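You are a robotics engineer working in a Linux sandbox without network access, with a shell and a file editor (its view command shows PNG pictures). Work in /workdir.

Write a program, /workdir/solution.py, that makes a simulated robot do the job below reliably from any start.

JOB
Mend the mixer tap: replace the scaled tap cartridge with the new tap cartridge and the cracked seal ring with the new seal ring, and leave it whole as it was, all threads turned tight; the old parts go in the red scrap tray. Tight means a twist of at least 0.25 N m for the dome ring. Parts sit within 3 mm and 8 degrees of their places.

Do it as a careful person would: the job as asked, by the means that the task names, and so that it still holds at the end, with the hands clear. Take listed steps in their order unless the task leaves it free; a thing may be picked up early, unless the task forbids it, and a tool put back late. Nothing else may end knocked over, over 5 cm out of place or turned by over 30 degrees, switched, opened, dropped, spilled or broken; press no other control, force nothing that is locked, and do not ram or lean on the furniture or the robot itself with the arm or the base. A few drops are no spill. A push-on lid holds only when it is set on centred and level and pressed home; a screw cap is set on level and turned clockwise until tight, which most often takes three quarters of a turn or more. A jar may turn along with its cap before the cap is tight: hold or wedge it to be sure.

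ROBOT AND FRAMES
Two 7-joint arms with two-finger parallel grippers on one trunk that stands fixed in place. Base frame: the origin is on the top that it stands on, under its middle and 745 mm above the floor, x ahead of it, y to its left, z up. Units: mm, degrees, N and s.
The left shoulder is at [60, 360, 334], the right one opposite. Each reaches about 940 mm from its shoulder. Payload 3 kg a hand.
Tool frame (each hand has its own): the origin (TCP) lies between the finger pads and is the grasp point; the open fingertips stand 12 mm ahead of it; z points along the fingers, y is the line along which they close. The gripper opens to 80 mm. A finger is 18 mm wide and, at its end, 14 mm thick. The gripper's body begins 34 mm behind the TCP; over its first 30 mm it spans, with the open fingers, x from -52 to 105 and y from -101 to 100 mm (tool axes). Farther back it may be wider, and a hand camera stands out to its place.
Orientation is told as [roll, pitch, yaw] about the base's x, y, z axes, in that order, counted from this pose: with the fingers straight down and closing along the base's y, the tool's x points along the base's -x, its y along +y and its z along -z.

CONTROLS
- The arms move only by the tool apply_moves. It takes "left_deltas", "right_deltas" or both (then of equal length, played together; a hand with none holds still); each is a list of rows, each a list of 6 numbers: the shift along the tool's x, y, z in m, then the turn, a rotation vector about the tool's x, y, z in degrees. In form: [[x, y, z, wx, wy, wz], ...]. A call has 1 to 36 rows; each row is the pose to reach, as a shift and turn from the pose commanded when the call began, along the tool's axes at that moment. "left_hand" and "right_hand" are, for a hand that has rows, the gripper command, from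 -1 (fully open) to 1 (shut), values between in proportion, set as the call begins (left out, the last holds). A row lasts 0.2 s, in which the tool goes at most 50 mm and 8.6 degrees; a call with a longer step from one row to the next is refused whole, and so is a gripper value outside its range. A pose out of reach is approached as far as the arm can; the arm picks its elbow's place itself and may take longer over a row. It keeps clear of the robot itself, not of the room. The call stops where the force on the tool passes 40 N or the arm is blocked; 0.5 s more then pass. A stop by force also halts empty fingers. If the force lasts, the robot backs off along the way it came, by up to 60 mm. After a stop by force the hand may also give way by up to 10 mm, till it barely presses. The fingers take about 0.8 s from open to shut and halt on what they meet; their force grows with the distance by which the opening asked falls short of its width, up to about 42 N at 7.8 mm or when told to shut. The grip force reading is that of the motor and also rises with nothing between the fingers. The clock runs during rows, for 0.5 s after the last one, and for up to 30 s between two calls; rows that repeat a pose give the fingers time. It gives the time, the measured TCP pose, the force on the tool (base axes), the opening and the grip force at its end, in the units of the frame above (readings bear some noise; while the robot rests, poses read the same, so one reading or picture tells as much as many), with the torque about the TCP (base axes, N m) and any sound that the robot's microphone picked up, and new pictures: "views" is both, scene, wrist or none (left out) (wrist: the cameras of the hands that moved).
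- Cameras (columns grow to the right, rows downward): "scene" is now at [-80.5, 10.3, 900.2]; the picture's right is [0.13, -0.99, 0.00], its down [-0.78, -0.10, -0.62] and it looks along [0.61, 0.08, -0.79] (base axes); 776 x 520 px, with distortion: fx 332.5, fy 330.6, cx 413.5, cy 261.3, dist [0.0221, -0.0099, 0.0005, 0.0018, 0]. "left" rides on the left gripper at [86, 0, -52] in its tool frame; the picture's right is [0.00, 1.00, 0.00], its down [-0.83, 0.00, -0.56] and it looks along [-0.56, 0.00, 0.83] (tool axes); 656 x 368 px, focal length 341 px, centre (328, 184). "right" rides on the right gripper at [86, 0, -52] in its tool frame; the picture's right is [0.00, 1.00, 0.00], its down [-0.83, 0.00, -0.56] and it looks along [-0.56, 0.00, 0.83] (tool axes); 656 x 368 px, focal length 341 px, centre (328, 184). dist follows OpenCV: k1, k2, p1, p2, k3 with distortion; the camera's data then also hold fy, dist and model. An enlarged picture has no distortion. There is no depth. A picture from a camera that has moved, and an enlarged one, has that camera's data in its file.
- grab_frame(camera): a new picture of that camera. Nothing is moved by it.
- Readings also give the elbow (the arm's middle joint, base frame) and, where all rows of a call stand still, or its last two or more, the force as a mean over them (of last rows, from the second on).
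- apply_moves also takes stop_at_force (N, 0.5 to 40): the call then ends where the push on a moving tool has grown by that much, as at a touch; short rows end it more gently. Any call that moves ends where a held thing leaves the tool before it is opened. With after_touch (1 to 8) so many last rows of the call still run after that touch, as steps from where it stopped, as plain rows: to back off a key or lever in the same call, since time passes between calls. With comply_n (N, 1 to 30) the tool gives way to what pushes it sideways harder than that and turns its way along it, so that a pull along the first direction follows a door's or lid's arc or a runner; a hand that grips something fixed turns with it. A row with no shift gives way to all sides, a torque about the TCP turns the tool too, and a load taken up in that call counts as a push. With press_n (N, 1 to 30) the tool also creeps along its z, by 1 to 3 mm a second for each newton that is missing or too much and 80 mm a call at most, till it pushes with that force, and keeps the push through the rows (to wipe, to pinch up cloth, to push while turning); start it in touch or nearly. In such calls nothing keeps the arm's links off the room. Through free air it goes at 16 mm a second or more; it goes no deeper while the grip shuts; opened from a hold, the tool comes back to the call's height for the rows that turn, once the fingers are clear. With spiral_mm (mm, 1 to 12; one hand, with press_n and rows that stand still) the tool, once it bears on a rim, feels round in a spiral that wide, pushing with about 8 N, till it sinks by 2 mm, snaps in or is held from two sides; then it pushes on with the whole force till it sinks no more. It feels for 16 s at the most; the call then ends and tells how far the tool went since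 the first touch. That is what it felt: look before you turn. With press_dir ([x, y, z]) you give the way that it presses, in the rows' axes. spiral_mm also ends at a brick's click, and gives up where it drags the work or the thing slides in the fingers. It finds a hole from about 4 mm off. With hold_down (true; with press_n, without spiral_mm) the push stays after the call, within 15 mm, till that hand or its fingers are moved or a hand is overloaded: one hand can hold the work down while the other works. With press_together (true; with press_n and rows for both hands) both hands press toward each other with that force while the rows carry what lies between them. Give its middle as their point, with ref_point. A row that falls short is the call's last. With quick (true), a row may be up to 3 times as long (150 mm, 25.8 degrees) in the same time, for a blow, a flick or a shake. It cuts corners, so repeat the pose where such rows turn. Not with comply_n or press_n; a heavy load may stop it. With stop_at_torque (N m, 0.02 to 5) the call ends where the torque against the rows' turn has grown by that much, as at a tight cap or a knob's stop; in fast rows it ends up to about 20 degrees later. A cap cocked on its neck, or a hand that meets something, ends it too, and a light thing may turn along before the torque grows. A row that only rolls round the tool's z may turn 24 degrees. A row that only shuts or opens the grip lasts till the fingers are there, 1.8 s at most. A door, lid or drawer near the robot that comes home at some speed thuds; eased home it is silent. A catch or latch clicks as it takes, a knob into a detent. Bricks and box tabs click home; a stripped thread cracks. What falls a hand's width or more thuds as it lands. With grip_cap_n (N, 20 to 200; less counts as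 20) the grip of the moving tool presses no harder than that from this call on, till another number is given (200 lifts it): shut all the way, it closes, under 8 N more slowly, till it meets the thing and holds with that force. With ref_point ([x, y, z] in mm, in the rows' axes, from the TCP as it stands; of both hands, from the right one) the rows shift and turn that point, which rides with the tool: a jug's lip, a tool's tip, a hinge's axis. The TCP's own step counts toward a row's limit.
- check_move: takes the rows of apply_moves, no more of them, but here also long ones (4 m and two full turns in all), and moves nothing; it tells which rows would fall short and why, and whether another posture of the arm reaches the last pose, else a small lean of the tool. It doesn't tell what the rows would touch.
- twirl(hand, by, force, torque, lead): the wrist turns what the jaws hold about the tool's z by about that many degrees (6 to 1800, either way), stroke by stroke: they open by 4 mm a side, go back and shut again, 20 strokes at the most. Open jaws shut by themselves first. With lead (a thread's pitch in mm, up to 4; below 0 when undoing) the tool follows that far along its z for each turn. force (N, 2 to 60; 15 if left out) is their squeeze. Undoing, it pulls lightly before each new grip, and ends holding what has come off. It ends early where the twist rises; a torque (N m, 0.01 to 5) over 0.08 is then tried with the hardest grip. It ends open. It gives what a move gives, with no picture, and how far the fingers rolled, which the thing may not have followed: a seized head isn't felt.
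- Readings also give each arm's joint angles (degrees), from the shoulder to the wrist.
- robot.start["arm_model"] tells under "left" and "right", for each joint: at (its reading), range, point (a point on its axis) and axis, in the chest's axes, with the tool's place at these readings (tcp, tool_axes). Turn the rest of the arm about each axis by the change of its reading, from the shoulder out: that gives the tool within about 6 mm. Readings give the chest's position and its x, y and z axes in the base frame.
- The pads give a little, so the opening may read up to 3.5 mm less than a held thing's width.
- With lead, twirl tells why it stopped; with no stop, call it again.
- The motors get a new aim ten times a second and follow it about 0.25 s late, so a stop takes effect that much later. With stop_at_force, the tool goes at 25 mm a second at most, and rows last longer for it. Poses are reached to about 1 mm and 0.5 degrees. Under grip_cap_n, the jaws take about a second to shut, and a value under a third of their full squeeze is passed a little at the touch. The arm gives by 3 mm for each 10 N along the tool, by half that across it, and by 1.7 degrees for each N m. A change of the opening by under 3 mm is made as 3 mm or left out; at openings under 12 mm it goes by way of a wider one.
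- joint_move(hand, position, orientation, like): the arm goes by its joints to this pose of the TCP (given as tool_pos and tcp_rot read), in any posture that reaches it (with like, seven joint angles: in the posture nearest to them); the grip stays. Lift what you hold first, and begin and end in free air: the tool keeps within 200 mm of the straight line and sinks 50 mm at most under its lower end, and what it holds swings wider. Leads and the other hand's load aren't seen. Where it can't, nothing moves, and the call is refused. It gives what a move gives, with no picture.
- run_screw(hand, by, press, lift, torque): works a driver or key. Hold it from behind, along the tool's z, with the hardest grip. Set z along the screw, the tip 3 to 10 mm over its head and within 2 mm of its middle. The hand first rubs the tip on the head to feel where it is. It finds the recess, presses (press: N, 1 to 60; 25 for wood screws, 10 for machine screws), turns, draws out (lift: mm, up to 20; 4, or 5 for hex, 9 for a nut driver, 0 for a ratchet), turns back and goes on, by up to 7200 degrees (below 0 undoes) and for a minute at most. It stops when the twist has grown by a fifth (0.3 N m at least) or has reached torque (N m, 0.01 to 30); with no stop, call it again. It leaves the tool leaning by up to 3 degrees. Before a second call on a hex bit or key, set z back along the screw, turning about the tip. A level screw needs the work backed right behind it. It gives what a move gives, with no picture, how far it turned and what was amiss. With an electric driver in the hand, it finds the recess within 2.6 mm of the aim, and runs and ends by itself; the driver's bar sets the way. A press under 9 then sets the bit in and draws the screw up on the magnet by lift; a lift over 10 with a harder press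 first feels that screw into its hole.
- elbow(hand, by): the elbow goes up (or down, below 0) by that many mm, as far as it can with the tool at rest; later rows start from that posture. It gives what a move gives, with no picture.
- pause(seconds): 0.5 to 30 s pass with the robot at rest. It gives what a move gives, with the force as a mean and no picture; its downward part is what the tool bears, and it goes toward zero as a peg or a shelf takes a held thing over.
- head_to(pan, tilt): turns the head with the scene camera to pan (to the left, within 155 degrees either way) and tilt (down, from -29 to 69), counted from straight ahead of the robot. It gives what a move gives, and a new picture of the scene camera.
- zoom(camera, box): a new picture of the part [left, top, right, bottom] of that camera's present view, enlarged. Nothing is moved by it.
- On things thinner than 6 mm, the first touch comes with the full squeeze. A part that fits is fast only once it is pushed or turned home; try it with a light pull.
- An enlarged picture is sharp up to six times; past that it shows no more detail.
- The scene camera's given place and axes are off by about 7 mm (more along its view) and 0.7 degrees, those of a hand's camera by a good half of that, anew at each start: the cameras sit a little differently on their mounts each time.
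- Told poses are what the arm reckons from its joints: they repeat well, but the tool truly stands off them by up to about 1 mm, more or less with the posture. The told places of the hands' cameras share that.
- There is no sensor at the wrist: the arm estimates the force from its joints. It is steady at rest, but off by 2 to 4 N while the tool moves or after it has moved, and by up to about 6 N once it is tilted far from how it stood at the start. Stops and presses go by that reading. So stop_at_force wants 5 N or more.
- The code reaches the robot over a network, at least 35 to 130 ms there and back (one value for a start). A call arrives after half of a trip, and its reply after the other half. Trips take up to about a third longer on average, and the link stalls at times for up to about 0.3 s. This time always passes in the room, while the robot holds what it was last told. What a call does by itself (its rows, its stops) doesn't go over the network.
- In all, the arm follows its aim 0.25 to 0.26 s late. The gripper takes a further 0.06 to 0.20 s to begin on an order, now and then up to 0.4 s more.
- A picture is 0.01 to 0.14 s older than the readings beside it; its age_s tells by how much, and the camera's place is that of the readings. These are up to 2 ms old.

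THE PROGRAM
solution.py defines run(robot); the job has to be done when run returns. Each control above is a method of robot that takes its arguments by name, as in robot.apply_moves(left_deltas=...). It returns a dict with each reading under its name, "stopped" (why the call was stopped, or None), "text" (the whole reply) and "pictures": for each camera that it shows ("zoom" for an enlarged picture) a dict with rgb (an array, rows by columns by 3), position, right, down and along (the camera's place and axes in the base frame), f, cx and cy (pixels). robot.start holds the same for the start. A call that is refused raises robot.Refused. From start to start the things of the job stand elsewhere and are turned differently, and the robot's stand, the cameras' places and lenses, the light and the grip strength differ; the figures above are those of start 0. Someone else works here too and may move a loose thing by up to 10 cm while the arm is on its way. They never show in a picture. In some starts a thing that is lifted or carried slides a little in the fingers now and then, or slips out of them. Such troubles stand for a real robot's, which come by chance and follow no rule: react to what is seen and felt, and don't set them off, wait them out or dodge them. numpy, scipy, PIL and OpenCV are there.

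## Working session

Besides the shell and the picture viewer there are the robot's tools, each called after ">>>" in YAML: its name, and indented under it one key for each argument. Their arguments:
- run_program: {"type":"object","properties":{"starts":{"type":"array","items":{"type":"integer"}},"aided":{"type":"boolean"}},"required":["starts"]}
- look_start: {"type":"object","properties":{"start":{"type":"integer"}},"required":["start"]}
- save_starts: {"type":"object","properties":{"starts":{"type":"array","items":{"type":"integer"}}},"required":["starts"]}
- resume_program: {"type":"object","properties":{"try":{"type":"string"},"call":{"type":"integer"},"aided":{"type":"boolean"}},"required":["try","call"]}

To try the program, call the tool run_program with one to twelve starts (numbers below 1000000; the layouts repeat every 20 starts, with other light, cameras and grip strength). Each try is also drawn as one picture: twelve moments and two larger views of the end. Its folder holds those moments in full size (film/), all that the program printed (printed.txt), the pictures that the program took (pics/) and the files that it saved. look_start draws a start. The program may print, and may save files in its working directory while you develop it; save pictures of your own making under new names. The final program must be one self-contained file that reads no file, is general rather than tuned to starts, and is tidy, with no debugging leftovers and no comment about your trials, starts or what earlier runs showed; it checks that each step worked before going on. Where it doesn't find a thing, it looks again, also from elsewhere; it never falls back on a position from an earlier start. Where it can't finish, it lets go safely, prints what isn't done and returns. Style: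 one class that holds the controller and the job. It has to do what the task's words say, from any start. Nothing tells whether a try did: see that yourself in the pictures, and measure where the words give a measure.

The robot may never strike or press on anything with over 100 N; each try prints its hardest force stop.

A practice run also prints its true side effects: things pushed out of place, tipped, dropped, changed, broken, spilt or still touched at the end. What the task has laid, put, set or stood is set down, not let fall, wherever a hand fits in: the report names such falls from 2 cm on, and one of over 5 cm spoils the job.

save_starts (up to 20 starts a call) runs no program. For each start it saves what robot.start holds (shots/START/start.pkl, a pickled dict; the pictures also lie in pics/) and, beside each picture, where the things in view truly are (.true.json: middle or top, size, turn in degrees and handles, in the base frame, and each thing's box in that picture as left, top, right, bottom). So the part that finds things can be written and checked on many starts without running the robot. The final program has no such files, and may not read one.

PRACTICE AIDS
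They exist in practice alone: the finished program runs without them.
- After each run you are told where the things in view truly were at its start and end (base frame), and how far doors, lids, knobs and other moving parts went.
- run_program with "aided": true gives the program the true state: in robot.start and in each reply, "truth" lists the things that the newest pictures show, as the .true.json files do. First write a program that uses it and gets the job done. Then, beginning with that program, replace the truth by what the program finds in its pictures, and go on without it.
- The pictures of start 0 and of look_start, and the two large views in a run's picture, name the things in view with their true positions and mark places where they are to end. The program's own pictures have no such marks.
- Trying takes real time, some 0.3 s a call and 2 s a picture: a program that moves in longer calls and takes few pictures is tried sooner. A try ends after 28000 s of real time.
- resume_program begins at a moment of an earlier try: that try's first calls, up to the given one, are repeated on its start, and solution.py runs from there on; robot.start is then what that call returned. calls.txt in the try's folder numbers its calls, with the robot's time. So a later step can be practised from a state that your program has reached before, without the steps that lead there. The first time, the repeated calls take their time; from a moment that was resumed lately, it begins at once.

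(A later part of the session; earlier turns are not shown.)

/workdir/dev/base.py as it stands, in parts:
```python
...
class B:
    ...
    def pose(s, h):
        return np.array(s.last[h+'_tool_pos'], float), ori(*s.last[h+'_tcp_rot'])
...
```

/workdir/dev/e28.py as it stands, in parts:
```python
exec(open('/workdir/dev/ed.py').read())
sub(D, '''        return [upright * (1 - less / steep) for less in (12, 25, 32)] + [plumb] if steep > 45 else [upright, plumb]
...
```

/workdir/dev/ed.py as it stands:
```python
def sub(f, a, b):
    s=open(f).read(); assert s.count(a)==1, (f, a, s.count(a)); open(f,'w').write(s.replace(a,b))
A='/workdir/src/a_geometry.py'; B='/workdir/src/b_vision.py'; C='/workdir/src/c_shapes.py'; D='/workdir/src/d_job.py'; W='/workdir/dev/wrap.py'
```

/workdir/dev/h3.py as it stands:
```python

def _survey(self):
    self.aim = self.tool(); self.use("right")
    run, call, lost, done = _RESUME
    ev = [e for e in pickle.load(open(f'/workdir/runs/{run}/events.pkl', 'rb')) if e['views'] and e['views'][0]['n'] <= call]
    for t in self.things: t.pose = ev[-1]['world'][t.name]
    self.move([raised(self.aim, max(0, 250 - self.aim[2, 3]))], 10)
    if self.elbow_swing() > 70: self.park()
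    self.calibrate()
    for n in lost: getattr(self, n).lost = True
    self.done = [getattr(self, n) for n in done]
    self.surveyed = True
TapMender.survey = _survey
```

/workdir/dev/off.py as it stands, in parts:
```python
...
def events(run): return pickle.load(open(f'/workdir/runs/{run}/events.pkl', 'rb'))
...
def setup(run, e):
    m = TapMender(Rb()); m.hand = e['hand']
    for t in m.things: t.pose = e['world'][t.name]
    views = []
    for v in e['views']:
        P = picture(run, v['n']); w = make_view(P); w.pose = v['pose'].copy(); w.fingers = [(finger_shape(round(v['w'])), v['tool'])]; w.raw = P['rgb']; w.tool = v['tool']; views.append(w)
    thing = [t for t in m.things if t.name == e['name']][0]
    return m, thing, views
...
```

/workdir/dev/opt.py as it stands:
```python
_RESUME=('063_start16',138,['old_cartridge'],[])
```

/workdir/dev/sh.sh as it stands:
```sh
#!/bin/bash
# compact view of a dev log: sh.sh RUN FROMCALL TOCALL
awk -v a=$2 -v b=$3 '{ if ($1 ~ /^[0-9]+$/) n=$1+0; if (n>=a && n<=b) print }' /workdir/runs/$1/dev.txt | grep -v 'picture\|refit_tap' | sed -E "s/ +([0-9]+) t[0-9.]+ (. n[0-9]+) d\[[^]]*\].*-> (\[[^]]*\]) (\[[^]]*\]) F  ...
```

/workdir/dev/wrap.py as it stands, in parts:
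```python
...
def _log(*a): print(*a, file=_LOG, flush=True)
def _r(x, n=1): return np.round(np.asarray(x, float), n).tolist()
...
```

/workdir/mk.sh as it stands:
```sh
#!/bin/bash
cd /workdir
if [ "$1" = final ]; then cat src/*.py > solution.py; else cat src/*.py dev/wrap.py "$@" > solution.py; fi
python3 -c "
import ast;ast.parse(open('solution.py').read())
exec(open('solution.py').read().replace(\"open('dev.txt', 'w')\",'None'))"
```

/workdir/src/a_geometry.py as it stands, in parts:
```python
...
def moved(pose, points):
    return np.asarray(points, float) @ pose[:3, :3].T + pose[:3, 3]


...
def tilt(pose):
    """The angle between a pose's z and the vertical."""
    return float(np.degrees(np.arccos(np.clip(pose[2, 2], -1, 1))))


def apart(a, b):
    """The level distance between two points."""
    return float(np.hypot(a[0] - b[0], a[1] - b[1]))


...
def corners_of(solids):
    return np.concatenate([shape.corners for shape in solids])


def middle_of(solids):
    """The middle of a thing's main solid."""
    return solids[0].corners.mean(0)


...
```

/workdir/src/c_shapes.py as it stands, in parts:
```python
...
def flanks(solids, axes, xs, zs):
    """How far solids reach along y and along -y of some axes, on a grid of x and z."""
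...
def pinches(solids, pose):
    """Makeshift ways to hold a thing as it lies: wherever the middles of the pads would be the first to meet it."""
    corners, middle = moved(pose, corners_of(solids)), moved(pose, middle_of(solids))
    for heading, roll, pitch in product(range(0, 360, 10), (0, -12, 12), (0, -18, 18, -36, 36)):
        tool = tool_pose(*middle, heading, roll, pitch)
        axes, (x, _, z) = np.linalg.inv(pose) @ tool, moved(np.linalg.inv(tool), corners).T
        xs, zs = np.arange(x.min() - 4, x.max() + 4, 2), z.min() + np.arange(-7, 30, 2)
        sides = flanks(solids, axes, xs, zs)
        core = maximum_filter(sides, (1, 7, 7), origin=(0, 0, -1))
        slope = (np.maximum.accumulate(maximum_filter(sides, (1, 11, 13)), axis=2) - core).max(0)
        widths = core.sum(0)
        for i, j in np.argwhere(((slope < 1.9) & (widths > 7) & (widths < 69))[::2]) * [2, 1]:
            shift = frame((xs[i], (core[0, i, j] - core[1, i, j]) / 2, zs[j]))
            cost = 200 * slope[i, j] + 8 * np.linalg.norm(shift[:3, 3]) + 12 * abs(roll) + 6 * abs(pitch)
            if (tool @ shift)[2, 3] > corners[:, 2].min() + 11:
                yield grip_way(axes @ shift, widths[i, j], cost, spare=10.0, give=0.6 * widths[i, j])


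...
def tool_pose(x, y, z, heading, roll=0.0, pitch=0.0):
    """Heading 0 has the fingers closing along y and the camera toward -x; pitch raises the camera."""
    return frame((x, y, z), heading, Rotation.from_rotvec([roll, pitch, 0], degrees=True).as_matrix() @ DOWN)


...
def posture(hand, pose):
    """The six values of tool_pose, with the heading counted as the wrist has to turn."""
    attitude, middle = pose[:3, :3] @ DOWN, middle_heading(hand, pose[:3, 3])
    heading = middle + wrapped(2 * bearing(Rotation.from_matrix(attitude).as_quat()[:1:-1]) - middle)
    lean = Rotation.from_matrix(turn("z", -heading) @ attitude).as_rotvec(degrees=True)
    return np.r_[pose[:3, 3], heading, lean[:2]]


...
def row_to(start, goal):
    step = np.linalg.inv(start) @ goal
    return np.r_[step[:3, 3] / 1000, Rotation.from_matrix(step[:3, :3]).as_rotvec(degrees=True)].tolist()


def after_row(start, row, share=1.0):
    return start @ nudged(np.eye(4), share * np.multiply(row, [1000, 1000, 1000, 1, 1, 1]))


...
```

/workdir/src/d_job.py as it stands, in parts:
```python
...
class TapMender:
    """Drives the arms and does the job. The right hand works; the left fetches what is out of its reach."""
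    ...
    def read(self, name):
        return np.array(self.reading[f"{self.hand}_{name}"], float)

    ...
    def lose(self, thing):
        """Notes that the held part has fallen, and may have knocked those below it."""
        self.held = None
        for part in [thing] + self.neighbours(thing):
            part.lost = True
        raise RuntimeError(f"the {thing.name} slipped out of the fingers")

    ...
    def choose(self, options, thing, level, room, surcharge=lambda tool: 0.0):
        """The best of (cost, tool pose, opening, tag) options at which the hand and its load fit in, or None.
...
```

```bash
cd /workdir && dev/sh.sh 068_start1 411 423 210; dev/sh.sh 068_start1 455 468 210; cat dev/t15.py; cat dev/mc.py
```

```text
  spot [0.1s] lever: p [442.9, -46.3, 12.2] yaw 26.6 tilt 0.0 | err [-0.5, -0.5, 0.2] true yaw 28.0 tilt 0 like [0.62, 0.62]
# pick_up lever (call 411 t732.8)
  choose [0.0s] None
    412 check every row is in reach
    413 check every row is in reach
    414 check every row is in reach
    415 check every row is in reach
    416 check every row is in reach
  choose [14.1s] ([442.3, -49.5, 43.5, 80.0, 0.0, -18.0], (259, 48))
417 r n1 [443.3, -46.2, 130.1] [0.2, 0.2, 144.3] F[0.2, -1.5, 2.8] w 48.1 J [22, 12, 17, 138, -7, 31, -100]   
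418 r n11 [441.3, -49.3, 72.5] [0.1, -18.1, 79.9] F[2.3, -0.9, 1.6] w 48.1 J [14, 21, 27, 144, 35, 4, -77]   
  confirm [0.1s] lever p [442.8, -46.3, 12.2] yaw 27.1 tilt 0.0 | err [-0.4, -0.3, 0.2] true yaw 28.0 tilt 0 like 0.65
420 r n6 [442.4, -49.6, 44.0] [0.0, -18.1, 80.5] F[2.6, -1.5, 2.3] w 48.1 J [14, 27, 27, 142, 38, 1, -81]   
421 r n1 [443.5, -50.2, 50.4] [-0.2, -18.1, 80.5] F[2.9, 0.1, 1.4] w 0.0 J [14, 26, 27, 142, 38, 2, -81]  STOP stopped in row 1 (right hand): the force on the tool passed its limit at 40 N (the readings are fro
  !! pick_up: the fingers missed the lever
  !! fit_lever: the fingers missed the lever
  !! refit: the fingers missed the lever
# free_hand (call 421 t755.1)
422 r n1 [443.0, -50.5, 49.6] [-0.2, -18.1, 80.5] F[2.3, -1.8, 1.8] w 48.3 J [14, 26, 27, 142, 38, 1, -81]   
423 r n12 [442.8, -50.7, 169.4] [-0.2, -18.0, 80.4] F[2.2, -2.5, 0.4] w 48.3 J [16, 4, 24, 146, 32, 20, -70]   
# refit lever (call 423 t759.4)
# fit_lever (call 423 t759.4)
    455 check every row is in reach
    456 check every row is in reach
    457 check every row is in reach
  choose [16.4s] ([450.5, -44.9, 42.7, 70.0, 0.0, -18.0], (262, 51))
458 r n1 [442.3, -46.7, 99.9] [0.1, 0.0, 54.4] F[1.1, -2.0, 2.2] w 51.0 J [3, 19, 34, 138, -22, 28, 1]   
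459 r n8 [450.8, -44.9, 73.4] [-0.1, -18.2, 69.8] F[3.0, -1.8, 0.0] w 51.0 J [-1, 26, 30, 144, -28, 0, -16]   
  confirm [0.0s] lever p [449.8, -46.6, 12.5] yaw 25.6 tilt 0.0 | err [-1.2, 0.0, 0.5] true yaw 26.0 tilt 0 like 0.63
461 r n7 [450.4, -45.2, 42.8] [-0.1, -18.2, 69.8] F[2.7, -0.6, 1.6] w 51.0 J [8, 30, 22, 142, -29, -4, -15]   
462 r n1 [450.5, -44.6, 50.5] [-0.4, -17.9, 70.1] F[-1.3, -0.1, 8.7] w 17.0 J [6, 28, 23, 142, -29, -3, -15]  STOP stopped in row 1 (right hand): the force on the tool passed its limit at 40 N (the readings are
463 r n8 [449.8, -46.0, 62.2] [-0.2, -18.0, 70.0] F[1.6, -1.9, 1.9] w 0.0 J [3, 27, 27, 143, -29, -1, -15]   
464 r n2 [450.3, -44.7, 64.7] [-0.2, -18.0, 70.1] F[2.9, -1.4, 1.0] w 0.0 J [2, 27, 28, 143, -29, -1, -16]   
  !! pick_up: the lever slipped out of the fingers
  !! fit_lever: the lever slipped out of the fingers
  !! refit: the lever slipped out of the fingers
# free_hand (call 464 t849.3)
465 r n1 [450.3, -44.6, 64.8] [-0.2, -18.1, 70.1] F[3.3, 0.4, 1.9] w 50.5 J [2, 27, 28, 143, -29, -1, -16]   
466 r n11 [450.3, -44.9, 169.6] [-0.2, -18.1, 70.0] F[1.5, -2.6, 1.1] w 50.5 J [-36, 15, 70, 147, -12, 14, -27]   
467 r n6 [449.3, -44.4, 400.0] [-0.2, -18.0, 70.0] F[2.7, -0.6, 0.5] w 50.5 J [-85, 31, 128, 132, -21, 53, -16]   
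    468 joint_move {'hand': 'right', 'position': [560.0, -520.0, 400.0], 'orientation': [0, 0, 0], 'like': [0, 0, 0, 115, 0, 70, 0]} -> [559.7, -520.1, 399.9] J [-10, -7, -8, 116, -1, 70, -17] E 657
# recover lever (call 468 t859.9)
exec(open('/workdir/dev/off.py').read())
import sys
run,name,k=sys.argv[1],sys.argv[2],int(sys.argv[3])
e=[e for e in events(run) if e['kind']=='spot' and e['name']==name and e['pose'] is not None][k]
m,th,vs=setup(run,e); th.pose=e['pose']; m.aim=vs[-1].tool; m.reaches=lambda t: True
t0=time.time(); ways=list(pinches(th.bulk,th.pose)); print(len(ways),'pinches',round(time.time()-t0,1),'s')
for hand in ('right','left'):
    m.hand=hand; t0=time.time()
    best=m.choose([(w.cost,th.pose@w.pose,w.opening,w) for w in ways],th,moved(th.pose,corners_of(th.looks))[:,2].min(),15)
    print(hand,round(time.time()-t0,1),'s',best and (np.round(posture(hand,best[0])),round(best[1].cost),round(best[1].opening),'in thing',np.round(best[1].pose[:3,3])))
    if best:
        tool,way=best
        print({t.name:round(float(min(gap(p,s) for r in (0,25,60) for p in m.arm_parts(raised(tool,r),way.opening) for s in placed(t.bulk,t.pose))),1) for t in m.things if t.pose is not None})
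exec(open('/workdir/dev/off.py').read())
import sys
rng=np.random.default_rng(int(sys.argv[1])); N=int(sys.argv[2])
runs=[r for n in ('055','056','060') for r in RUNS(n)]
def fast(m,th,ways):
    obs=m.obstacles(th); c=th.pose[:3,3]
    near=[s for s in obs if max((s.low-c).max(),(c-s.high).max())<150]
    tools=np.array([th.pose@w.pose for w in ways]); ops=np.array([w.opening for w in ways]); ok=np.ones(len(ways),bool)
    palm=corners_of(PALM)
    tips=np.array([(x,s*t,z) for x in(-10,10) for s in(-1,1) for t,z in((0.01,10),(15,10),(27,-10))])
    for s in near:
        idx=np.flatnonzero(ok)
        if not len(idx): break
        loc=np.concatenate([np.broadcast_to(palm,(len(idx),)+palm.shape),tips[None]+np.sign(tips[None,:,1:2])*ops[idx,None,None]/2*np.array([0,1,0])],1).astype(np.float32)
        P=np.einsum('nij,nkj->nki',tools[idx,:3,:3].astype(np.float32),loc)+tools[idx,None,:3,3].astype(np.float32)
        inside=np.ones(P.shape[:2],bool)
        for pl in s.planes: inside&=P@pl[:3].astype(np.float32)+pl[3]<1
        ok[idx[inside.any(1)]]=False
    return [w for w,o in zip(ways,ok) if o]
res={}
for n in range(N):
    run=runs[rng.integers(len(runs))]
    ev=[e for e in events(run) if e['kind']=='spot' and e['world']['leaflet'] is not None and e['world']['new seal ring'] is not None and e['world']['scrap tray'] is not None]
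    m=TapMender(Rb()); m.reaches=lambda t: True
    for t in m.things[:5]: t.pose=ev[0]['world'][t.name]
    name=(sys.argv[3:]*4 or ['lever','dome','cartridge','seal'])[n%4]; th=getattr(m,name)
    if name in('lever','dome'): m.old_cartridge.pose=m.seat(m.old_cartridge)
    zone=['gutter','tap'][(n//4)%2]
    for _ in range(3000):
        rest=th.rests[rng.integers(len(th.rests))]
        xy=(rng.uniform(-200,200),rng.uniform(70,190)) if zone=='gutter' else (rng.uniform(-100,100),rng.uniform(-110,80))
        p=moved(m.tap.pose,(*xy,0)); mid=moved(rest,middle_of(th.looks))
        pose=frame(at_height(p,m.ground(p)+0.3),rng.uniform(0,360))@frame(at_height(-mid,0))@rest
        if all(gap(a,b)>0 for a in placed(th.bulk,pose) for b in m.obstacles(th)): break
    th.pose=pose; lv=moved(pose,corners_of(th.looks))[:,2].min(); out='none'; m.aim=np.eye(4)
    ways=None
    for hand in('right','left'):
        m.hand=hand
        if m.choose(m.grip_options(th,None),th,lv,15): out='proper' if hand=='right' else 'left proper'; break
        if ways is None: ways=fast(m,th,list(pinches(th.bulk,th.pose)))
        if m.choose([(w.cost,th.pose@w.pose,w.opening,w) for w in ways],th,lv,15): out='pinch' if hand=='right' else 'left pinch'; break
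    res.setdefault((name,zone),[]).append(out)
    if out=='none':
        rel=np.linalg.inv(m.tap.pose)@pose; lf=np.linalg.inv(m.leaflet.pose)@pose
        print(run,name,np.round(rel[:3,3]),'yaw',round(bearing(rel[:3,0])),'axis',round(bearing(rel[:3,2])),'tilt',round(tilt(pose)),'from foot',round(-96-lf[1,3]),len(ways),flush=True)
for k,v in res.items(): print(k,{o:v.count(o) for o in set(v)})
```

```bash
cd /workdir && cat > dev/t20.py <<'EOF'
exec(open('/workdir/dev/off.py').read())
np.set_printoptions(linewidth=220, suppress=True)
e=[e for e in events('068_start1') if e['kind']=='spot' and e['name']=='lever' and e['views'][0]['n']>403][0]
m,th,vs=setup('068_start1',e); pose=e['pose']; solids=th.bulk
corners, middle = moved(pose, corners_of(solids)), moved(pose, middle_of(solids))
tool = tool_pose(*middle, 80, 0, -18)
axes, (x, _, z) = np.linalg.inv(pose) @ tool, moved(np.linalg.inv(tool), corners).T
xs, zs = np.arange(x.min() - 4, x.max() + 4, 2), z.min() + np.arange(-7, 30, 2)
sides = flanks(solids, axes, xs, zs)
t=moved(np.linalg.inv(tool),[442.3,-49.5,43.5]); print(t, zs.round(1))
i=np.argmin(abs(xs-t[0]))
for s in (0,1): print(sides[s,i-6:i+7].round(1))
EOF
python3 dev/t20.py
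```

```text
[ -2.68711693   0.05768465 -18.67924638] [-46.7 -44.7 -42.7 -40.7 -38.7 -36.7 -34.7 -32.7 -30.7 -28.7 -26.7 -24.7 -22.7 -20.7 -18.7 -16.7 -14.7 -12.7 -10.7]
[[-99.  -99.  -99.  -99.  -99.  -99.  -99.  -99.  -99.  -99.  -99.  -99.  -99.  -99.  -99.  -99.  -99.  -99.  -99. ]
 [-99.  -99.  -99.  -99.  -99.  -99.  -99.  -99.  -99.  -99.  -99.  -99.  -99.  -99.  -99.  -99.  -99.  -99.  -99. ]
 [-99.  -99.  -99.  -99.  -99.  -99.  -99.  -99.  -99.  -99.  -99.  -99.  -99.  -99.  -99.  -99.  -99.  -99.  -99. ]
 [-99.  -99.  -99.  -99.  -99.  -99.  -99.  -99.  -99.  -99.  -99.  -99.  -99.  -99.  -99.  -99.  -99.  -99.  -99. ]
 [-99.  -99.  -99.  -99.  -99.  -99.  -99.  -99.  -99.  -99.  -99.  -99.  -99.  -99.  -99.  -99.  -99.  -99.  -99. ]
 [-99.  -99.  -99.  -99.  -99.  -99.  -99.  -99.  -99.  -99.  -99.  -99.  -99.  -99.  -99.  -99.  -99.  -99.  -99. ]
 [-99.  -99.  -99.  -99.  -99.  -99.  -99.  -99.  -99.  -99.  -99.  -99.  -99.  -99.  -99.  -99.  -99.  -99.  -99. ]
 [-99.  -99.  -99.  -99.  -99.  -99.  -99.  -99.  -99.  -99.  -99.  -99.  -99.  -99.  -99.  -99.  -99.  -99.  -99. ]
 [-99.  -99.  -99.  -99.  -99.  -99.  -99.  -99.  -99.  -99.  -99.  -99.  -99.  -99.  -99.  -99.  -99.  -99.  -99. ]
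 [-99.  -99.  -99.  -99.  -99.  -99.  -99.  -99.  -99.  -99.  -99.  -99.  -99.  -99.  -99.  -99.  -99.  -99.   19.1]
 [-99.  -99.  -99.  -99.  -99.  -99.  -99.  -99.  -99.  -99.  -99.  -99.  -99.  -99.  -99.  -99.  -99.  -99.   18.6]
 [-99.  -99.  -99.  -99.  -99.  -99.  -99.  -99.  -99.  -99.  -99.  -99.  -99.  -99.  -99.  -99.  -99.  -99.   18. ]
 [-99.  -99.  -99.  -99.  -99.  -99.  -99.  -99.  -99.  -99.  -99.  -99.  -99.  -99.  -99.  -99.  -99.   15.5  17.1]]
[[-99.  -99.  -99.  -99.  -99.  -99.  -99.  -99.  -99.  -99.  -99.  -99.  -99.  -99.  -99.  -99.  -99.  -99.  -99. ]
 [-99.  -99.  -99.  -99.  -99.  -99.  -99.  -99.  -99.  -99.  -99.  -99.  -99.  -99.  -99.  -99.  -99.  -99.  -99. ]
 [-99.  -99.  -99.  -99.  -99.  -99.  -99.  -99.  -99.  -99.  -99.  -99.  -99.  -99.  -99.  -99.  -99.  -99.  -99. ]
 [-99.  -99.  -99.  -99.  -99.  -99.  -99.  -99.  -99.  -99.  -99.  -99.  -99.  -99.  -99.  -99.  -99.  -99.  -99. ]
 [-99.  -99.  -99.  -99.  -99.  -99.  -99.  -99.  -99.  -99.  -99.  -99.  -99.  -99.  -99.  -99.  -99.  -99.  -99. ]
 [-99.  -99.  -99.  -99.  -99.  -99.  -99.  -99.  -99.  -99.  -99.  -99.  -99.  -99.  -99.  -99.  -99.  -99.  -99. ]
 [-99.  -99.  -99.  -99.  -99.  -99.  -99.  -99.  -99.  -99.  -99.  -99.  -99.  -99.  -99.  -99.  -99.  -99.  -99. ]
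 [-99.  -99.  -99.  -99.  -99.  -99.  -99.  -99.  -99.  -99.  -99.  -99.  -99.  -99.  -99.  -99.  -99.  -99.  -99. ]
 [-99.  -99.  -99.  -99.  -99.  -99.  -99.  -99.  -99.  -99.  -99.  -99.  -99.  -99.  -99.  -99.  -99.  -99.  -99. ]
 [-99.  -99.  -99.  -99.  -99.  -99.  -99.  -99.  -99.  -99.  -99.  -99.  -99.  -99.  -99.  -99.  -99.  -99.   19.1]
 [-99.  -99.  -99.  -99.  -99.  -99.  -99.  -99.  -99.  -99.  -99.  -99.  -99.  -99.  -99.  -99.  -99.  -99.   18.6]
 [-99.  -99.  -99.  -99.  -99.  -99.  -99.  -99.  -99.  -99.  -99.  -99.  -99.  -99.  -99.  -99.  -99.  -99.   18. ]
 [-99.  -99.  -99.  -99.  -99.  -99.  -99.  -99.  -99.  -99.  -99.  -99.  -99.  -99.  -99.  -99.  -99.   15.5  19.1]]
```

```bash
cd /workdir && cat > dev/e29.py <<'EOF'
exec(open('/workdir/dev/ed.py').read())
sub(C, '''z.min() + np.arange(-7, 30, 2)''', '''z.min() + np.arange(-7, 52, 2)''')
sub(C, '''(widths < 69))[::2]) * [2, 1]:''', '''(widths < 69))[::2, :-6]) * [2, 1]:''')
EOF
python3 dev/e29.py; for a in "068_start1 lever 3" "068_start6 lever 3" "060_start49 lever -1" ; do python3 dev/t15.py $a; done;  python3 dev/t15.py 060_start56 'new cartridge' -1; grep -c 'spot.*lever' runs/068_start1/dev.txt
```

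```text
28069 pinches 1.2 s
right 87.7 s (array([ 480., -119.,   48.,  120.,    0.,    0.]), 720, 27, 'in thing', array([  0., -81.,  36.]))
{'table': 38.2, 'board': 26.2, 'tap': 8.7, 'scrap tray': 46.1, 'leaflet': 40.5, 'lever': 4.7, 'dome ring': 11.7, 'old cartridge': 113.9, 'new cartridge': 43.7, 'old seal ring': 125.1, 'new seal ring': 42.0}
left 72.9 s (array([ 473., -106.,   44., -240.,   -0.,  -18.]), 715, 27, 'in thing', array([  0., -66.,  32.]))
{'table': 31.4, 'board': 17.9, 'tap': 6.9, 'scrap tray': 42.6, 'leaflet': 50.5, 'lever': 4.5, 'dome ring': 13.1, 'old cartridge': 111.1, 'new cartridge': 40.9, 'old seal ring': 122.3, 'new seal ring': 45.4}
28273 pinches 0.8 s
right 12.6 s (array([364., -47.,  36.,   0.,   0.,   0.]), 122, 55, 'in thing', array([-7.,  4., 24.]))
{'table': 25.9, 'board': 7.9, 'tap': 4.1, 'scrap tray': 99.7, 'leaflet': 69.4, 'lever': 4.0, 'dome ring': 12.0, 'old cartridge': 136.3, 'new cartridge': 19.5, 'old seal ring': 190.7, 'new seal ring': 17.5}
left 13.6 s (array([364., -47.,  36.,   0.,   0.,   0.]), 122, 55, 'in thing', array([-7.,  4., 24.]))
{'table': 25.9, 'board': 7.9, 'tap': 4.1, 'scrap tray': 99.7, 'leaflet': 69.4, 'lever': 4.0, 'dome ring': 12.0, 'old cartridge': 136.3, 'new cartridge': 19.5, 'old seal ring': 190.7, 'new seal ring': 17.5}
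27833 pinches 0.8 s
right 13.1 s (array([211.,  48.,  24., 120.,   0.,   0.]), 159, 55, 'in thing', array([-8.,  4., 24.]))
{'table': 13.9, 'board': 1.9, 'tap': 31.0, 'scrap tray': 167.0, 'leaflet': 3.0, 'lever': 2.1, 'dome ring': 54.9, 'old cartridge': 207.4, 'new cartridge': 62.9, 'old seal ring': 259.9, 'new seal ring': 61.6}
left 20.6 s (array([ 210.,   44.,   23., -240.,  -12.,  -18.]), 562, 54, 'in thing', array([-9.,  7., 22.]))
{'table': 1.6, 'board': 3.7, 'tap': 31.8, 'scrap tray': 169.0, 'leaflet': 3.2, 'lever': 1.7, 'dome ring': 56.9, 'old cartridge': 209.4, 'new cartridge': 64.9, 'old seal ring': 261.9, 'new seal ring': 63.6}
30165 pinches 0.7 s
right 3.0 s (array([433., 112.,  38., 160.,  -0., -18.]), 165, 56, 'in thing', array([-3.,  6., 15.]))
{'table': 25.4, 'board': 11.2, 'tap': 8.2, 'scrap tray': 34.4, 'leaflet': 13.2, 'lever': 62.8, 'dome ring': 46.3, 'old cartridge': 66.9, 'new cartridge': 4.3, 'old seal ring': 118.5, 'new seal ring': 60.3}
left 2.4 s (array([ 433.,  112.,   38., -200.,    0.,  -18.]), 165, 56, 'in thing', array([-3.,  6., 15.]))
{'table': 25.4, 'board': 11.2, 'tap': 8.2, 'scrap tray': 34.4, 'leaflet': 13.2, 'lever': 62.8, 'dome ring': 46.3, 'old cartridge': 66.9, 'new cartridge': 4.3, 'old seal ring': 118.5, 'new seal ring': 60.3}
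15
```

```bash
cd /workdir && python3 - <<'EOF'
s=open('dev/mc.py').read()
s=s.replace("""        if m.choose([(w.cost,th.pose@w.pose,w.opening,w) for w in ways],th,lv,15): out='pinch' if hand=='right' else 'left pinch'; break""",
"""        b=m.choose([(w.cost,th.pose@w.pose,w.opening,w) for w in ways],th,lv,15)
        if b:
            out='pinch' if hand=='right' else 'left pinch'
            print('  ',name,zone,'at',np.round((np.linalg.inv(m.tap.pose)@pose)[:3,3]),'tilt',round(tilt(pose)),'cost',round(b[1].cost),'in thing',np.round(b[1].pose[:3,3]),'lean',np.round(posture(hand,b[0])[4:]),'open',round(b[1].opening),flush=True); break""")
open('dev/mc.py','w').write(s)
EOF
(timeout 560 python3 dev/mc.py 1 64 lever > dev/o1 2>&1 &) ; timeout 560 python3 dev/mc.py 2 96 > dev/o2 2>&1; sleep 5; cat dev/o1 dev/o2
```

```text
   lever gutter at [139.  85.  12.] tilt 0 cost 12 in thing [-1. -1. 12.] lean [0. 0.] open 55
   lever tap at [85. 16. 35.] tilt 90 cost 158 in thing [-14.  13.  11.] lean [ 0. -0.] open 32
   lever tap at [-42. -47.  50.] tilt 90 cost 362 in thing [-8. 28. 11.] lean [  0. -18.] open 32
   lever tap at [-91.  -5.  35.] tilt 90 cost 19 in thing [-0. -1. 11.] lean [-0. -0.] open 32
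   lever gutter at [117. 143.   0.] tilt 0 cost 68 in thing [-6.  3. 18.] lean [0. 0.] open 55
   lever gutter at [-158.   70.   35.] tilt 90 cost 21 in thing [-2. -2. 13.] lean [-0. -0.] open 57
   lever tap at [  92. -118.   35.] tilt 90 cost 190 in thing [ 2.  0. 11.] lean [-0. 18.] open 33
   lever tap at [ -44. -104.   35.] tilt 90 cost 103 in thing [-10.   2.   9.] lean [0. 0.] open 57
   lever tap at [ 30. -70.  35.] tilt 90 cost 376 in thing [-14.   5.  12.] lean [-0. 18.] open 55
   lever tap at [ 39. -79.  12.] tilt 0 cost 347 in thing [  0. -37.  30.] lean [0. 0.] open 26
   lever gutter at [-60. 161.   0.] tilt 0 cost 302 in thing [ 6.  3. 26.] lean [ -0. -18.] open 55
   lever gutter at [-89. 136.   0.] tilt 0 cost 192 in thing [-2. -4. 22.] lean [  0. -18.] open 55
   lever tap at [  8. -69.  12.] tilt 0 cost 1412 in thing [  4. -91.  32.] lean [-12.  36.] open 25
   lever tap at [  -0. -103.   12.] tilt 0 cost 302 in thing [-5.  6. 20.] lean [ 0. 36.] open 55
   lever tap at [-75.  74.  12.] tilt 0 cost 12 in thing [ 1. -1. 12.] lean [0. 0.] open 55
   lever tap at [  29. -114.   35.] tilt 90 cost 99 in thing [10.  1. 11.] lean [-0.  0.] open 57
   lever gutter at [-131.  150.   23.] tilt 90 cost 277 in thing [ 8. -0.  3.] lean [-12.   0.] open 56
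   lever tap at [ 33. -28.  50.] tilt 90 cost 336 in thing [ 9. -0. 16.] lean [-12. -18.] open 58
   lever tap at [-47.  26.  27.] tilt 0 cost 308 in thing [ 3.  4. 22.] lean [  0. -36.] open 56
   lever tap at [42. 27. 27.] tilt 0 cost 682 in thing [ 4. 14. 15.] lean [12. 36.] open 55
   lever tap at [26. 42. 51.] tilt 176 cost 429 in thing [11.  4. -1.] lean [  0. -36.] open 55
   lever gutter at [161.  94.  35.] tilt 90 cost 49 in thing [-6. -1. 12.] lean [0. 0.] open 57
   lever gutter at [-30. 134.   0.] tilt 0 cost 98 in thing [-1. -5. 24.] lean [0. 0.] open 56
   lever tap at [74. 15. 35.] tilt 90 cost 229 in thing [15.  8. 11.] lean [-0. -0.] open 34
   lever tap at [-41. -71.  35.] tilt 90 cost 483 in thing [-9. -0. -6.] lean [-12.  18.] open 55
   lever tap at [82. 57. 35.] tilt 90 cost 246 in thing [-3. -2. 12.] lean [ 0. 36.] open 55
   lever gutter at [ 6. 63. 35.] tilt 90 cost 176 in thing [-8. -0. 12.] lean [ -0. -18.] open 58
   lever gutter at [-28. 116.  35.] tilt 90 cost 310 in thing [11.  5. 10.] lean [-12.   0.] open 57
   lever gutter at [129.  94.  35.] tilt 90 cost 115 in thing [6. 1. 4.] lean [-0.  0.] open 56
   lever tap at [93. 60. 35.] tilt 90 cost 13 in thing [ 0. -2. 12.] lean [ 0. -0.] open 58
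   lever tap at [-84.  68.  35.] tilt 90 cost 52 in thing [ 0. -1. 11.] lean [ 0. -0.] open 33
   lever tap at [42. 33. 51.] tilt 176 cost 382 in thing [ -0. -44.  17.] lean [-0.  0.] open 27
   lever tap at [50. 24. 27.] tilt 0 cost 436 in thing [-14.   4.  20.] lean [  0. -18.] open 53
   lever gutter at [-22.  83.  12.] tilt 0 cost 145 in thing [ 2. -3. 15.] lean [-0. 18.] open 56
   lever gutter at [177. 105.  35.] tilt 90 cost 33 in thing [ 0. -1. 11.] lean [-0.  0.] open 32
   lever tap at [-36. -56.  50.] tilt 90 cost 280 in thing [ 14. -11.  11.] lean [  0. -18.] open 32
   lever tap at [88. 38. 35.] tilt 90 cost 67 in thing [ 8.  1. 10.] lean [0. 0.] open 58
   lever tap at [-89.  49.  12.] tilt 0 cost 24 in thing [ 0.  0. 16.] lean [0. 0.] open 56
   lever gutter at [-117.   98.   35.] tilt 90 cost 84 in thing [-0. -1. 11.] lean [-0.  0.] open 33
   lever gutter at [103.  76.  12.] tilt 0 cost 191 in thing [10.  5. 12.] lean [0. 0.] open 54
   lever tap at [86.  8. 12.] tilt 0 cost 89 in thing [-1. -1. 24.] lean [0. 0.] open 55
   lever tap at [-66. -34.  50.] tilt 90 cost 212 in thing [-7.  3.  2.] lean [  0. -18.] open 58
   lever tap at [-28.  27.  50.] tilt 90 cost 255 in thing [-5. -2. 13.] lean [ -0. -36.] open 58
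('lever', 'gutter') {'pinch': 15, 'proper': 17}
('lever', 'tap') {'pinch': 28, 'proper': 4}
   lever gutter at [-101.   80.   35.] tilt 90 cost 100 in thing [-0. -1. 11.] lean [-0. -0.] open 33
   dome gutter at [-42. 109.  37.] tilt 90 cost 63 in thing [ 0. -0.  8.] lean [0. 0.] open 61
   cartridge gutter at [27. 77. 30.] tilt 90 cost 174 in thing [-14.   1.  25.] lean [-0. -0.] open 60
   lever tap at [ 81. -72.  35.] tilt 90 cost 202 in thing [22.  3. 11.] lean [-0.  0.] open 32
   dome tap at [-107.  -59.   37.] tilt 90 cost 34 in thing [-2. -0. 12.] lean [ 0. -0.] open 62
   lever gutter at [ 45. 104.  12.] tilt 0 cost 141 in thing [-9.  4. 12.] lean [0. 0.] open 55
   dome gutter at [-186.   82.   37.] tilt 90 cost 18 in thing [-2. -0. 15.] lean [0. 0.] open 62
   cartridge gutter at [-187.   85.   27.] tilt 60 cost 2 in thing [-0. -0. 16.] lean [0. 0.] open 55
   lever tap at [23. 86. 35.] tilt 90 cost 164 in thing [6. 1. 1.] lean [-0. -0.] open 56
   dome tap at [93.  6. 37.] tilt 90 cost 137 in thing [-0. 10.  7.] lean [0. 0.] open 61
   cartridge tap at [90. 85. 30.] tilt 90 cost 61 in thing [-0. -1. 24.] lean [0. 0.] open 67
   lever gutter at [-94. 101.  36.] tilt 176 cost 87 in thing [6. 4. 5.] lean [-0. -0.] open 56
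   dome gutter at [-114.   64.   37.] tilt 90 cost 34 in thing [-2. -0. 12.] lean [0. 0.] open 62
   cartridge gutter at [-108.  139.   15.] tilt 60 cost 153 in thing [-1. -4. 16.] lean [ -0. -18.] open 54
   lever tap at [-51.  85.  35.] tilt 90 cost 64 in thing [-8.  1. 11.] lean [0. 0.] open 58
   dome tap at [93. 64. 37.] tilt 90 cost 46 in thing [ 1. -0. 11.] lean [0. 0.] open 60
   cartridge gutter at [82. 89. 30.] tilt 90 cost 28 in thing [-2.  1. 13.] lean [-0. -0.] open 56
   lever tap at [-40. -99.  12.] tilt 0 cost 193 in thing [-2.  6. 21.] lean [ -0. -18.] open 56
   dome tap at [  82. -110.   37.] tilt 90 cost 58 in thing [ 1.  4. 10.] lean [0. 0.] open 61
   cartridge tap at [-76. -38.  30.] tilt 90 cost 192 in thing [-8.  1. 34.] lean [0. 0.] open 79
   seal tap at [21. 64. 12.] tilt 0 cost 143 in thing [-9. -1. 13.] lean [0. 0.] open 47
   lever gutter at [-58.  87.  35.] tilt 90 cost 59 in thing [-6.  0. 11.] lean [-0. -0.] open 55
   dome gutter at [-174.  120.   25.] tilt 90 cost 110 in thing [1. 8. 5.] lean [0. 0.] open 62
   cartridge gutter at [59. 92. 30.] tilt 90 cost 252 in thing [ 10. -17.  25.] lean [-0.  0.] open 61
   lever tap at [ 55. -18.  50.] tilt 90 cost 369 in thing [ 21. -20.  11.] lean [  0. -18.] open 32
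   dome tap at [-70. -80.  37.] tilt 90 cost 108 in thing [2. 8. 5.] lean [-0. -0.] open 62
   cartridge tap at [104.  42.  27.] tilt 60 cost 181 in thing [  0. -12.  20.] lean [-0. -0.] open 44
   lever gutter at [-132.  140.    0.] tilt 0 cost 67 in thing [ 5.  4. 18.] lean [0. 0.] open 56
   dome gutter at [209. 120.  37.] tilt 90 cost 37 in thing [ 2.  4. 16.] lean [-0.  0.] open 62
   cartridge gutter at [71. 69. 27.] tilt 60 cost 136 in thing [-0.  0. 17.] lean [-0. -0.] open 51
   dome tap at [74.  1. 37.] tilt 90 cost 211 in thing [-6. 14. 12.] lean [ 0. -0.] open 35
   cartridge tap at [ 39. -16.  42.] tilt 60 cost 316 in thing [ -0. -10.  48.] lean [0. 0.] open 34
   seal tap at [  29. -105.   12.] tilt 0 cost 369 in thing [ 0.  0. 15.] lean [ 0. 36.] open 47
   lever gutter at [76. 64. 35.] tilt 90 cost 173 in thing [-7. -2. 15.] lean [-0. 18.] open 58
   cartridge gutter at [-127.  167.   15.] tilt 60 cost 130 in thing [-0. -2. 17.] lean [  0. -18.] open 56
   lever tap at [  8. -91.  36.] tilt 176 cost 162 in thing [ 0. -6. -6.] lean [-0.  0.] open 56
   dome tap at [-28.  15.  52.] tilt 90 cost 232 in thing [ 0.  1. 18.] lean [  0. -36.] open 60
   cartridge gutter at [86. 93. 27.] tilt 60 cost 4 in thing [-0.  0. 17.] lean [-0.  0.] open 55
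   lever tap at [-88.  -6.  35.] tilt 90 cost 221 in thing [ 16. -10.  11.] lean [0. 0.] open 33
   dome tap at [102.  17.  37.] tilt 90 cost 125 in thing [-0. 10. 10.] lean [-0.  0.] open 61
   cartridge tap at [-42.  14.  42.] tilt 60 cost 276 in thing [-2. -8. 25.] lean [ 0. 18.] open 65
   seal tap at [ 20. -89.  12.] tilt 0 cost 364 in thing [ 0. -0. 15.] lean [-0. 36.] open 47
   lever gutter at [-80. 153.  23.] tilt 90 cost 416 in thing [13.  2.  9.] lean [ 0. 36.] open 55
   dome gutter at [-34. 102.  37.] tilt 90 cost 283 in thing [ 1. -0. 12.] lean [0. 0.] open 39
   cartridge gutter at [-145.   91.   30.] tilt 90 cost 37 in thing [-3.  1. 13.] lean [-0.  0.] open 56
   lever tap at [-78. -43.  35.] tilt 90 cost 115 in thing [ 1. -9. 11.] lean [ 0. -0.] open 33
   dome tap at [-5. 68. 37.] tilt 90 cost 369 in thing [-4. 22. 12.] lean [-0. 18.] open 34
   dome gutter at [-87.  95.  37.] tilt 90 cost 131 in thing [-1. -0. 11.] lean [0. 0.] open 59
   lever tap at [-81. -45.  35.] tilt 90 cost 72 in thing [-1.  4. 11.] lean [ 0. -0.] open 33
   dome tap at [-74. -80.  37.] tilt 90 cost 87 in thing [ 2. -0. 12.] lean [-0.  0.] open 35
   cartridge tap at [34. 70. 30.] tilt 90 cost 322 in thing [ 11. -16.  25.] lean [-0. 18.] open 60
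060_start57 seal [-30. -40.  27.] yaw -71 axis 0 tilt 0 from foot 191 82
   dome gutter at [18. 95. 37.] tilt 90 cost 72 in thing [-0.  4.  8.] lean [0. 0.] open 62
   cartridge gutter at [32. 94. 30.] tilt 90 cost 229 in thing [ 10. -17.  25.] lean [0. 0.] open 60
   lever tap at [ 26. -96.  36.] tilt 176 cost 194 in thing [-3. -5. -6.] lean [0. 0.] open 56
   dome tap at [  38. -106.   37.] tilt 90 cost 70 in thing [-2.  8. 13.] lean [-0.  0.] open 61
   lever gutter at [26. 84. 35.] tilt 90 cost 60 in thing [6. 1. 8.] lean [-0. -0.] open 58
   dome gutter at [-44.  91.  37.] tilt 90 cost 34 in thing [ 2. -0. 12.] lean [0. 0.] open 62
   lever tap at [-24. -76.  12.] tilt 0 cost 378 in thing [  0. -37.  30.] lean [0. 0.] open 27
   dome tap at [-50. -79.  37.] tilt 90 cost 77 in thing [-2.  8. 14.] lean [0. 0.] open 62
   seal tap at [  49. -107.   12.] tilt 0 cost 297 in thing [ 2.  1. 14.] lean [-0. 18.] open 47
('lever', 'gutter') {'pinch': 8, 'proper': 4}
('dome', 'gutter') {'pinch': 9, 'proper': 3}
('cartridge', 'gutter') {'pinch': 10, 'proper': 2}
('seal', 'gutter') {'proper': 12}
('lever', 'tap') {'pinch': 11, 'proper': 1}
('dome', 'tap') {'pinch': 12}
('cartridge', 'tap') {'pinch': 6, 'proper': 6}
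('seal', 'tap') {'none': 1, 'pinch': 4, 'proper': 7}
```

```bash
cd /workdir && echo "_RESUME=('068_start1',403,[],['old_seal','old_cartridge','cartridge','seal','dome'])" > dev/opt.py && ./mk.sh dev/h3.py dev/opt.py
```

```text
(no output)
```

>>> resume_program:
  try: "068_start1"
  call: 403
  aided: true

```text
start 1: the program ran to its end; ended at 859 s after 82 calls; force stops 0; side effects: none; picture: runs/069_start1/film.png
truly, at the start (base frame, mm): tap cartridge middle [568.0, 112.0, 46.0], turned -11.0 degrees; seal ring middle [612.0, 202.0, 23.0], turned 45.0 degrees; dome ring middle [502.0, 21.0, 98.0], turned 45.0 degrees; tap lever middle [525.0, -2.0, 131.0], turned 45.0 degrees; red scrap tray top [674.0, 90.0, 16.0], turned 45.0 degrees; tap body middle [521.0, 2.0, 54.0], turned 45.0 degrees; mixer tap board middle [513.0, 11.0, 11.0], turned 45.0 degrees; scrap tray middle [674.0, 90.0, 25.0], turned 45.0 degrees; mixer tap leaflet middle [263.0, 151.0, 133.0], turned 54.0 degrees
truly, at the end (base frame, mm): tap cartridge middle [502.0, 20.0, 98.0], turned 45.0 degrees; seal ring middle [501.0, 21.0, 99.0], turned 162.0 degrees; dome ring middle [501.0, 21.0, 98.0], turned 11.0 degrees; tap lever middle [524.0, -2.0, 131.0], turned 44.0 degrees; scaled tap cartridge middle [683.0, 101.0, 35.0], turned 135.0 degrees; cracked seal ring middle [683.0, 100.0, 34.0], turned 134.0 degrees; red scrap tray top [674.0, 90.0, 16.0], turned 45.0 degrees; blue pyjama top middle [421.0, 582.0, 39.0], its own corners (two of the hem, then the upper outer ends) [[609.0, 566.0, 2.0], [404.0, 769.0, 2.0], [387.0, 647.0, 47.0], [481.0, 546.0, 47.0]], the middle of its top edge [491.0, 654.0, 47.0], 43% lying open
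The tap is mended.
```

```bash
cd /workdir && dev/sh.sh 069_start1 22 60 190 | grep -v 'check every'; cat > dev/drop2.py <<'EOF'

# ---- DEV: lets go of the load early in a carry, near where it was picked up or is to go
import random
_DROPS = {}
_play = TapMender.play
def _p(self, rows, **options):
    t = self.held
    key = t and (t.name, len(self.done))
    if t and not options and len(rows) > 5 and np.hypot(*rows[-1][:2]) > 0.02 and _DROPS.get(key, 0) < 1 and random.random() < _P.get(t.name, _P['*']):
        _DROPS[key] = _DROPS.get(key, 0) + 1
        aim = self.aim
        near = [k for k in range(1, len(rows) - 2) if apart(after_row(aim, rows[k])[:3, 3], self.tap.pose[:3, 3]) < 75] or list(range(1, len(rows) - 2))
        k = random.choice(near)
        _play(self, rows[:k])
        rest = [row_to(self.aim, after_row(aim, r)) for r in rows[k:k + 3]]
        _log(f"# DROP {t.name} at {_r(t.pose[:3, 3])}")
        self.held = None
        _play(self, rest, **{f"{self.hand}_hand": float(np.clip(1 - (self.way.widths[1] + 8) / 40, -1, 1))})
        t.pose = self.tool() @ self.in_hand
        self.lose(t)
    return _play(self, rows, **options)
TapMender.play = _p
_P = {'*': 0.4}
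EOF
./mk.sh dev/drop2.py
```

```text
  spot [0.1s] new cartridge: p [500.4, 21.1, 64.0] yaw 43.7 tilt 0.0 | err [-0.6, -0.0, 0.0] true yaw 45.0 tilt 0 like [0.61, 0.7] tint 0.00
23 r n4 [442.9, -46.7, 99.9] [0.1, -0.2, 54.5] F[1.8, -1.8, 1.8] w 79.9 J [20, 16, 18, 138, -12, 26, -7]   
25 r n17 [442.8, -46.3, 129.7] [0.1, 0.1, 144.1] F[1.2, -1.5, 2.3] w 79.9 J [7, 13, 31, 138, -14, 31, -95]   
  spot [0.1s] lever: p [442.6, -46.5, 12.6] yaw 26.7 tilt 0.0 | err [-0.8, -0.6, 0.6] true yaw 28.0 tilt 0 like [0.62, 0.6]
# pick_up lever (call 26 t761.5)
  choose [0.0s] None
  choose [18.4s] ([430.8, -48.6, 36.3, 10.0, 0.0, 0.0], (272, 54))
33 r n1 [442.7, -46.2, 130.0] [0.0, 0.1, 144.1] F[2.3, -1.5, 1.7] w 54.0 J [7, 13, 31, 138, -14, 31, -95]   
34 r n20 [431.1, -48.5, 74.0] [0.2, 0.0, 10.0] F[2.0, -0.9, 1.8] w 54.0 J [30, 19, 9, 140, -7, 22, 35]   
  confirm [0.1s] lever p [442.8, -46.5, 12.6] yaw 26.9 tilt 0.0 | err [-0.4, -0.6, 0.6] true yaw 28.0 tilt 0 like 0.66
36 r n8 [431.2, -49.4, 35.9] [0.2, 0.1, 10.0] F[2.3, -1.2, 2.7] w 54.0 J [31, 25, 7, 138, -9, 17, 37]   
37 r n1 [431.1, -49.1, 35.8] [-0.2, 0.1, 10.3] F[0.4, -1.6, 3.9] w 43.2 J [32, 25, 7, 138, -10, 17, 37]   
38 r n8 [430.9, -48.7, 49.8] [-0.2, 0.1, 10.3] F[1.9, -1.6, 0.2] w 43.2 J [31, 23, 7, 139, -9, 19, 36]   
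39 r n2 [430.8, -48.6, 52.5] [-0.2, 0.1, 10.3] F[1.5, -0.5, -0.5] w 42.9 J [31, 22, 8, 139, -9, 19, 36]   
# put_down (call 39 t794.1)
  choose [0.0s] ([390.6, -95.0, 35.2, 15.0, 0.0, 0.0], None)
40 r n6 [391.0, -94.9, 105.2] [0.1, -0.1, 15.0] F[-0.4, -0.7, 0.6] w 42.9 J [27, 7, 11, 152, -3, 21, 26]   
  check_grip [0.2s] lever: True diff [-0.1, 0.1, -0.0] rot [0.0, -0.0, 0.0] like 0.65 p [402.7, -91.6, 82.1] yaw 31.7 tilt 0.1 | err [-1.2, -0.4, 1.0] true yaw 33.0 tilt 0
42 r n14 [390.8, -94.9, 39.3] [0.1, -0.1, 15.0] F[1.5, -3.2, 2.4] w 42.9 J [30, 19, 6, 150, -10, 11, 31]   
43 r n6 [390.7, -94.9, 35.9] [0.0, -0.2, 15.0] F[2.3, -1.5, 4.1] w 42.9 J [31, 20, 6, 150, -11, 11, 32]   
44 r n1 [390.5, -95.0, 34.5] [0.1, 0.1, 15.0] F[1.6, -2.4, 1.5] w 54.0 J [30, 20, 6, 150, -11, 11, 31]   
45 r n9 [402.3, -91.8, 99.7] [0.0, 0.0, 53.1] F[1.0, -2.9, 0.0] w 54.0 J [21, 9, 16, 150, -7, 22, -10]   
46 r n1 [402.6, -91.7, 99.7] [0.0, 0.0, 53.1] F[1.3, -2.4, -0.4] w 79.9 J [21, 9, 16, 150, -7, 22, -10]   
48 r n14 [402.5, -91.4, 99.6] [0.0, 0.2, 143.1] F[3.1, 0.1, 2.0] w 79.9 J [8, 10, 28, 150, -13, 22, -95]   
  spot [0.1s] lever: p [402.2, -91.8, 12.6] yaw 31.8 tilt 0.0 | err [-0.6, -0.5, 0.6] true yaw 33.0 tilt 0 like [0.58, 0.56]
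# pick_up lever (call 49 t809.4)
  choose [0.0s] ([402.2, -91.8, 27.1, 121.8, 0.0, 0.0], (0, 58))
50 r n1 [402.6, -91.5, 99.5] [0.0, 0.2, 142.9] F[3.0, 0.2, 1.8] w 58.1 J [8, 10, 28, 150, -13, 22, -95]   
51 r n7 [402.2, -91.8, 72.6] [0.3, -0.2, 121.8] F[0.7, -2.5, 0.9] w 58.1 J [13, 15, 22, 148, -17, 19, -72]   
  confirm [0.0s] lever p [402.3, -91.9, 12.6] yaw 31.7 tilt 0.0 | err [-0.5, -0.6, 0.6] true yaw 33.0 tilt 0 like 0.57
53 r n10 [402.4, -91.6, 27.7] [0.0, 0.1, 121.9] F[1.6, -3.9, 1.7] w 58.1 J [19, 23, 14, 146, -26, 12, -64]   
54 r n1 [402.3, -91.5, 27.7] [0.0, 0.1, 121.9] F[1.5, -3.6, 2.0] w 44.0 J [19, 23, 14, 146, -26, 12, -64]   
55 r n8 [402.0, -91.5, 41.1] [-0.1, 0.1, 121.8] F[0.9, 0.0, 1.8] w 44.0 J [17, 21, 16, 147, -24, 14, -66]   
56 r n2 [401.9, -91.9, 43.4] [0.0, 0.1, 121.9] F[1.9, -1.7, 1.1] w 44.0 J [17, 20, 17, 147, -24, 14, -66]   
57 r n13 [500.1, 20.7, 161.7] [0.1, 0.0, 133.8] F[2.2, -2.9, 0.9] w 44.0 J [13, 22, 28, 120, -15, 42, -83]   
# insert (call 57 t823.1)
58 r n2 [501.0, 20.7, 156.7] [0.0, 0.0, 133.7] F[1.5, -2.9, 1.9] w 44.0 J [13, 22, 28, 120, -16, 42, -82]   
  check_grip [0.3s] lever: True diff [-0.8, 0.1, 0.6] rot [0.4, 0.4, -1.1] like 0.64 p [500.5, 21.0, 141.0] yaw 44.8 tilt 0.6 | err [-0.6, -0.2, 0.2] true yaw 45.0 tilt 0
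60 r n1 [501.0, 20.7, 156.5] [0.4, -0.4, 132.7] F[0.0, -1.5, 0.7] w 44.0 J [13, 22, 28, 120, -15, 42, -82]   
```

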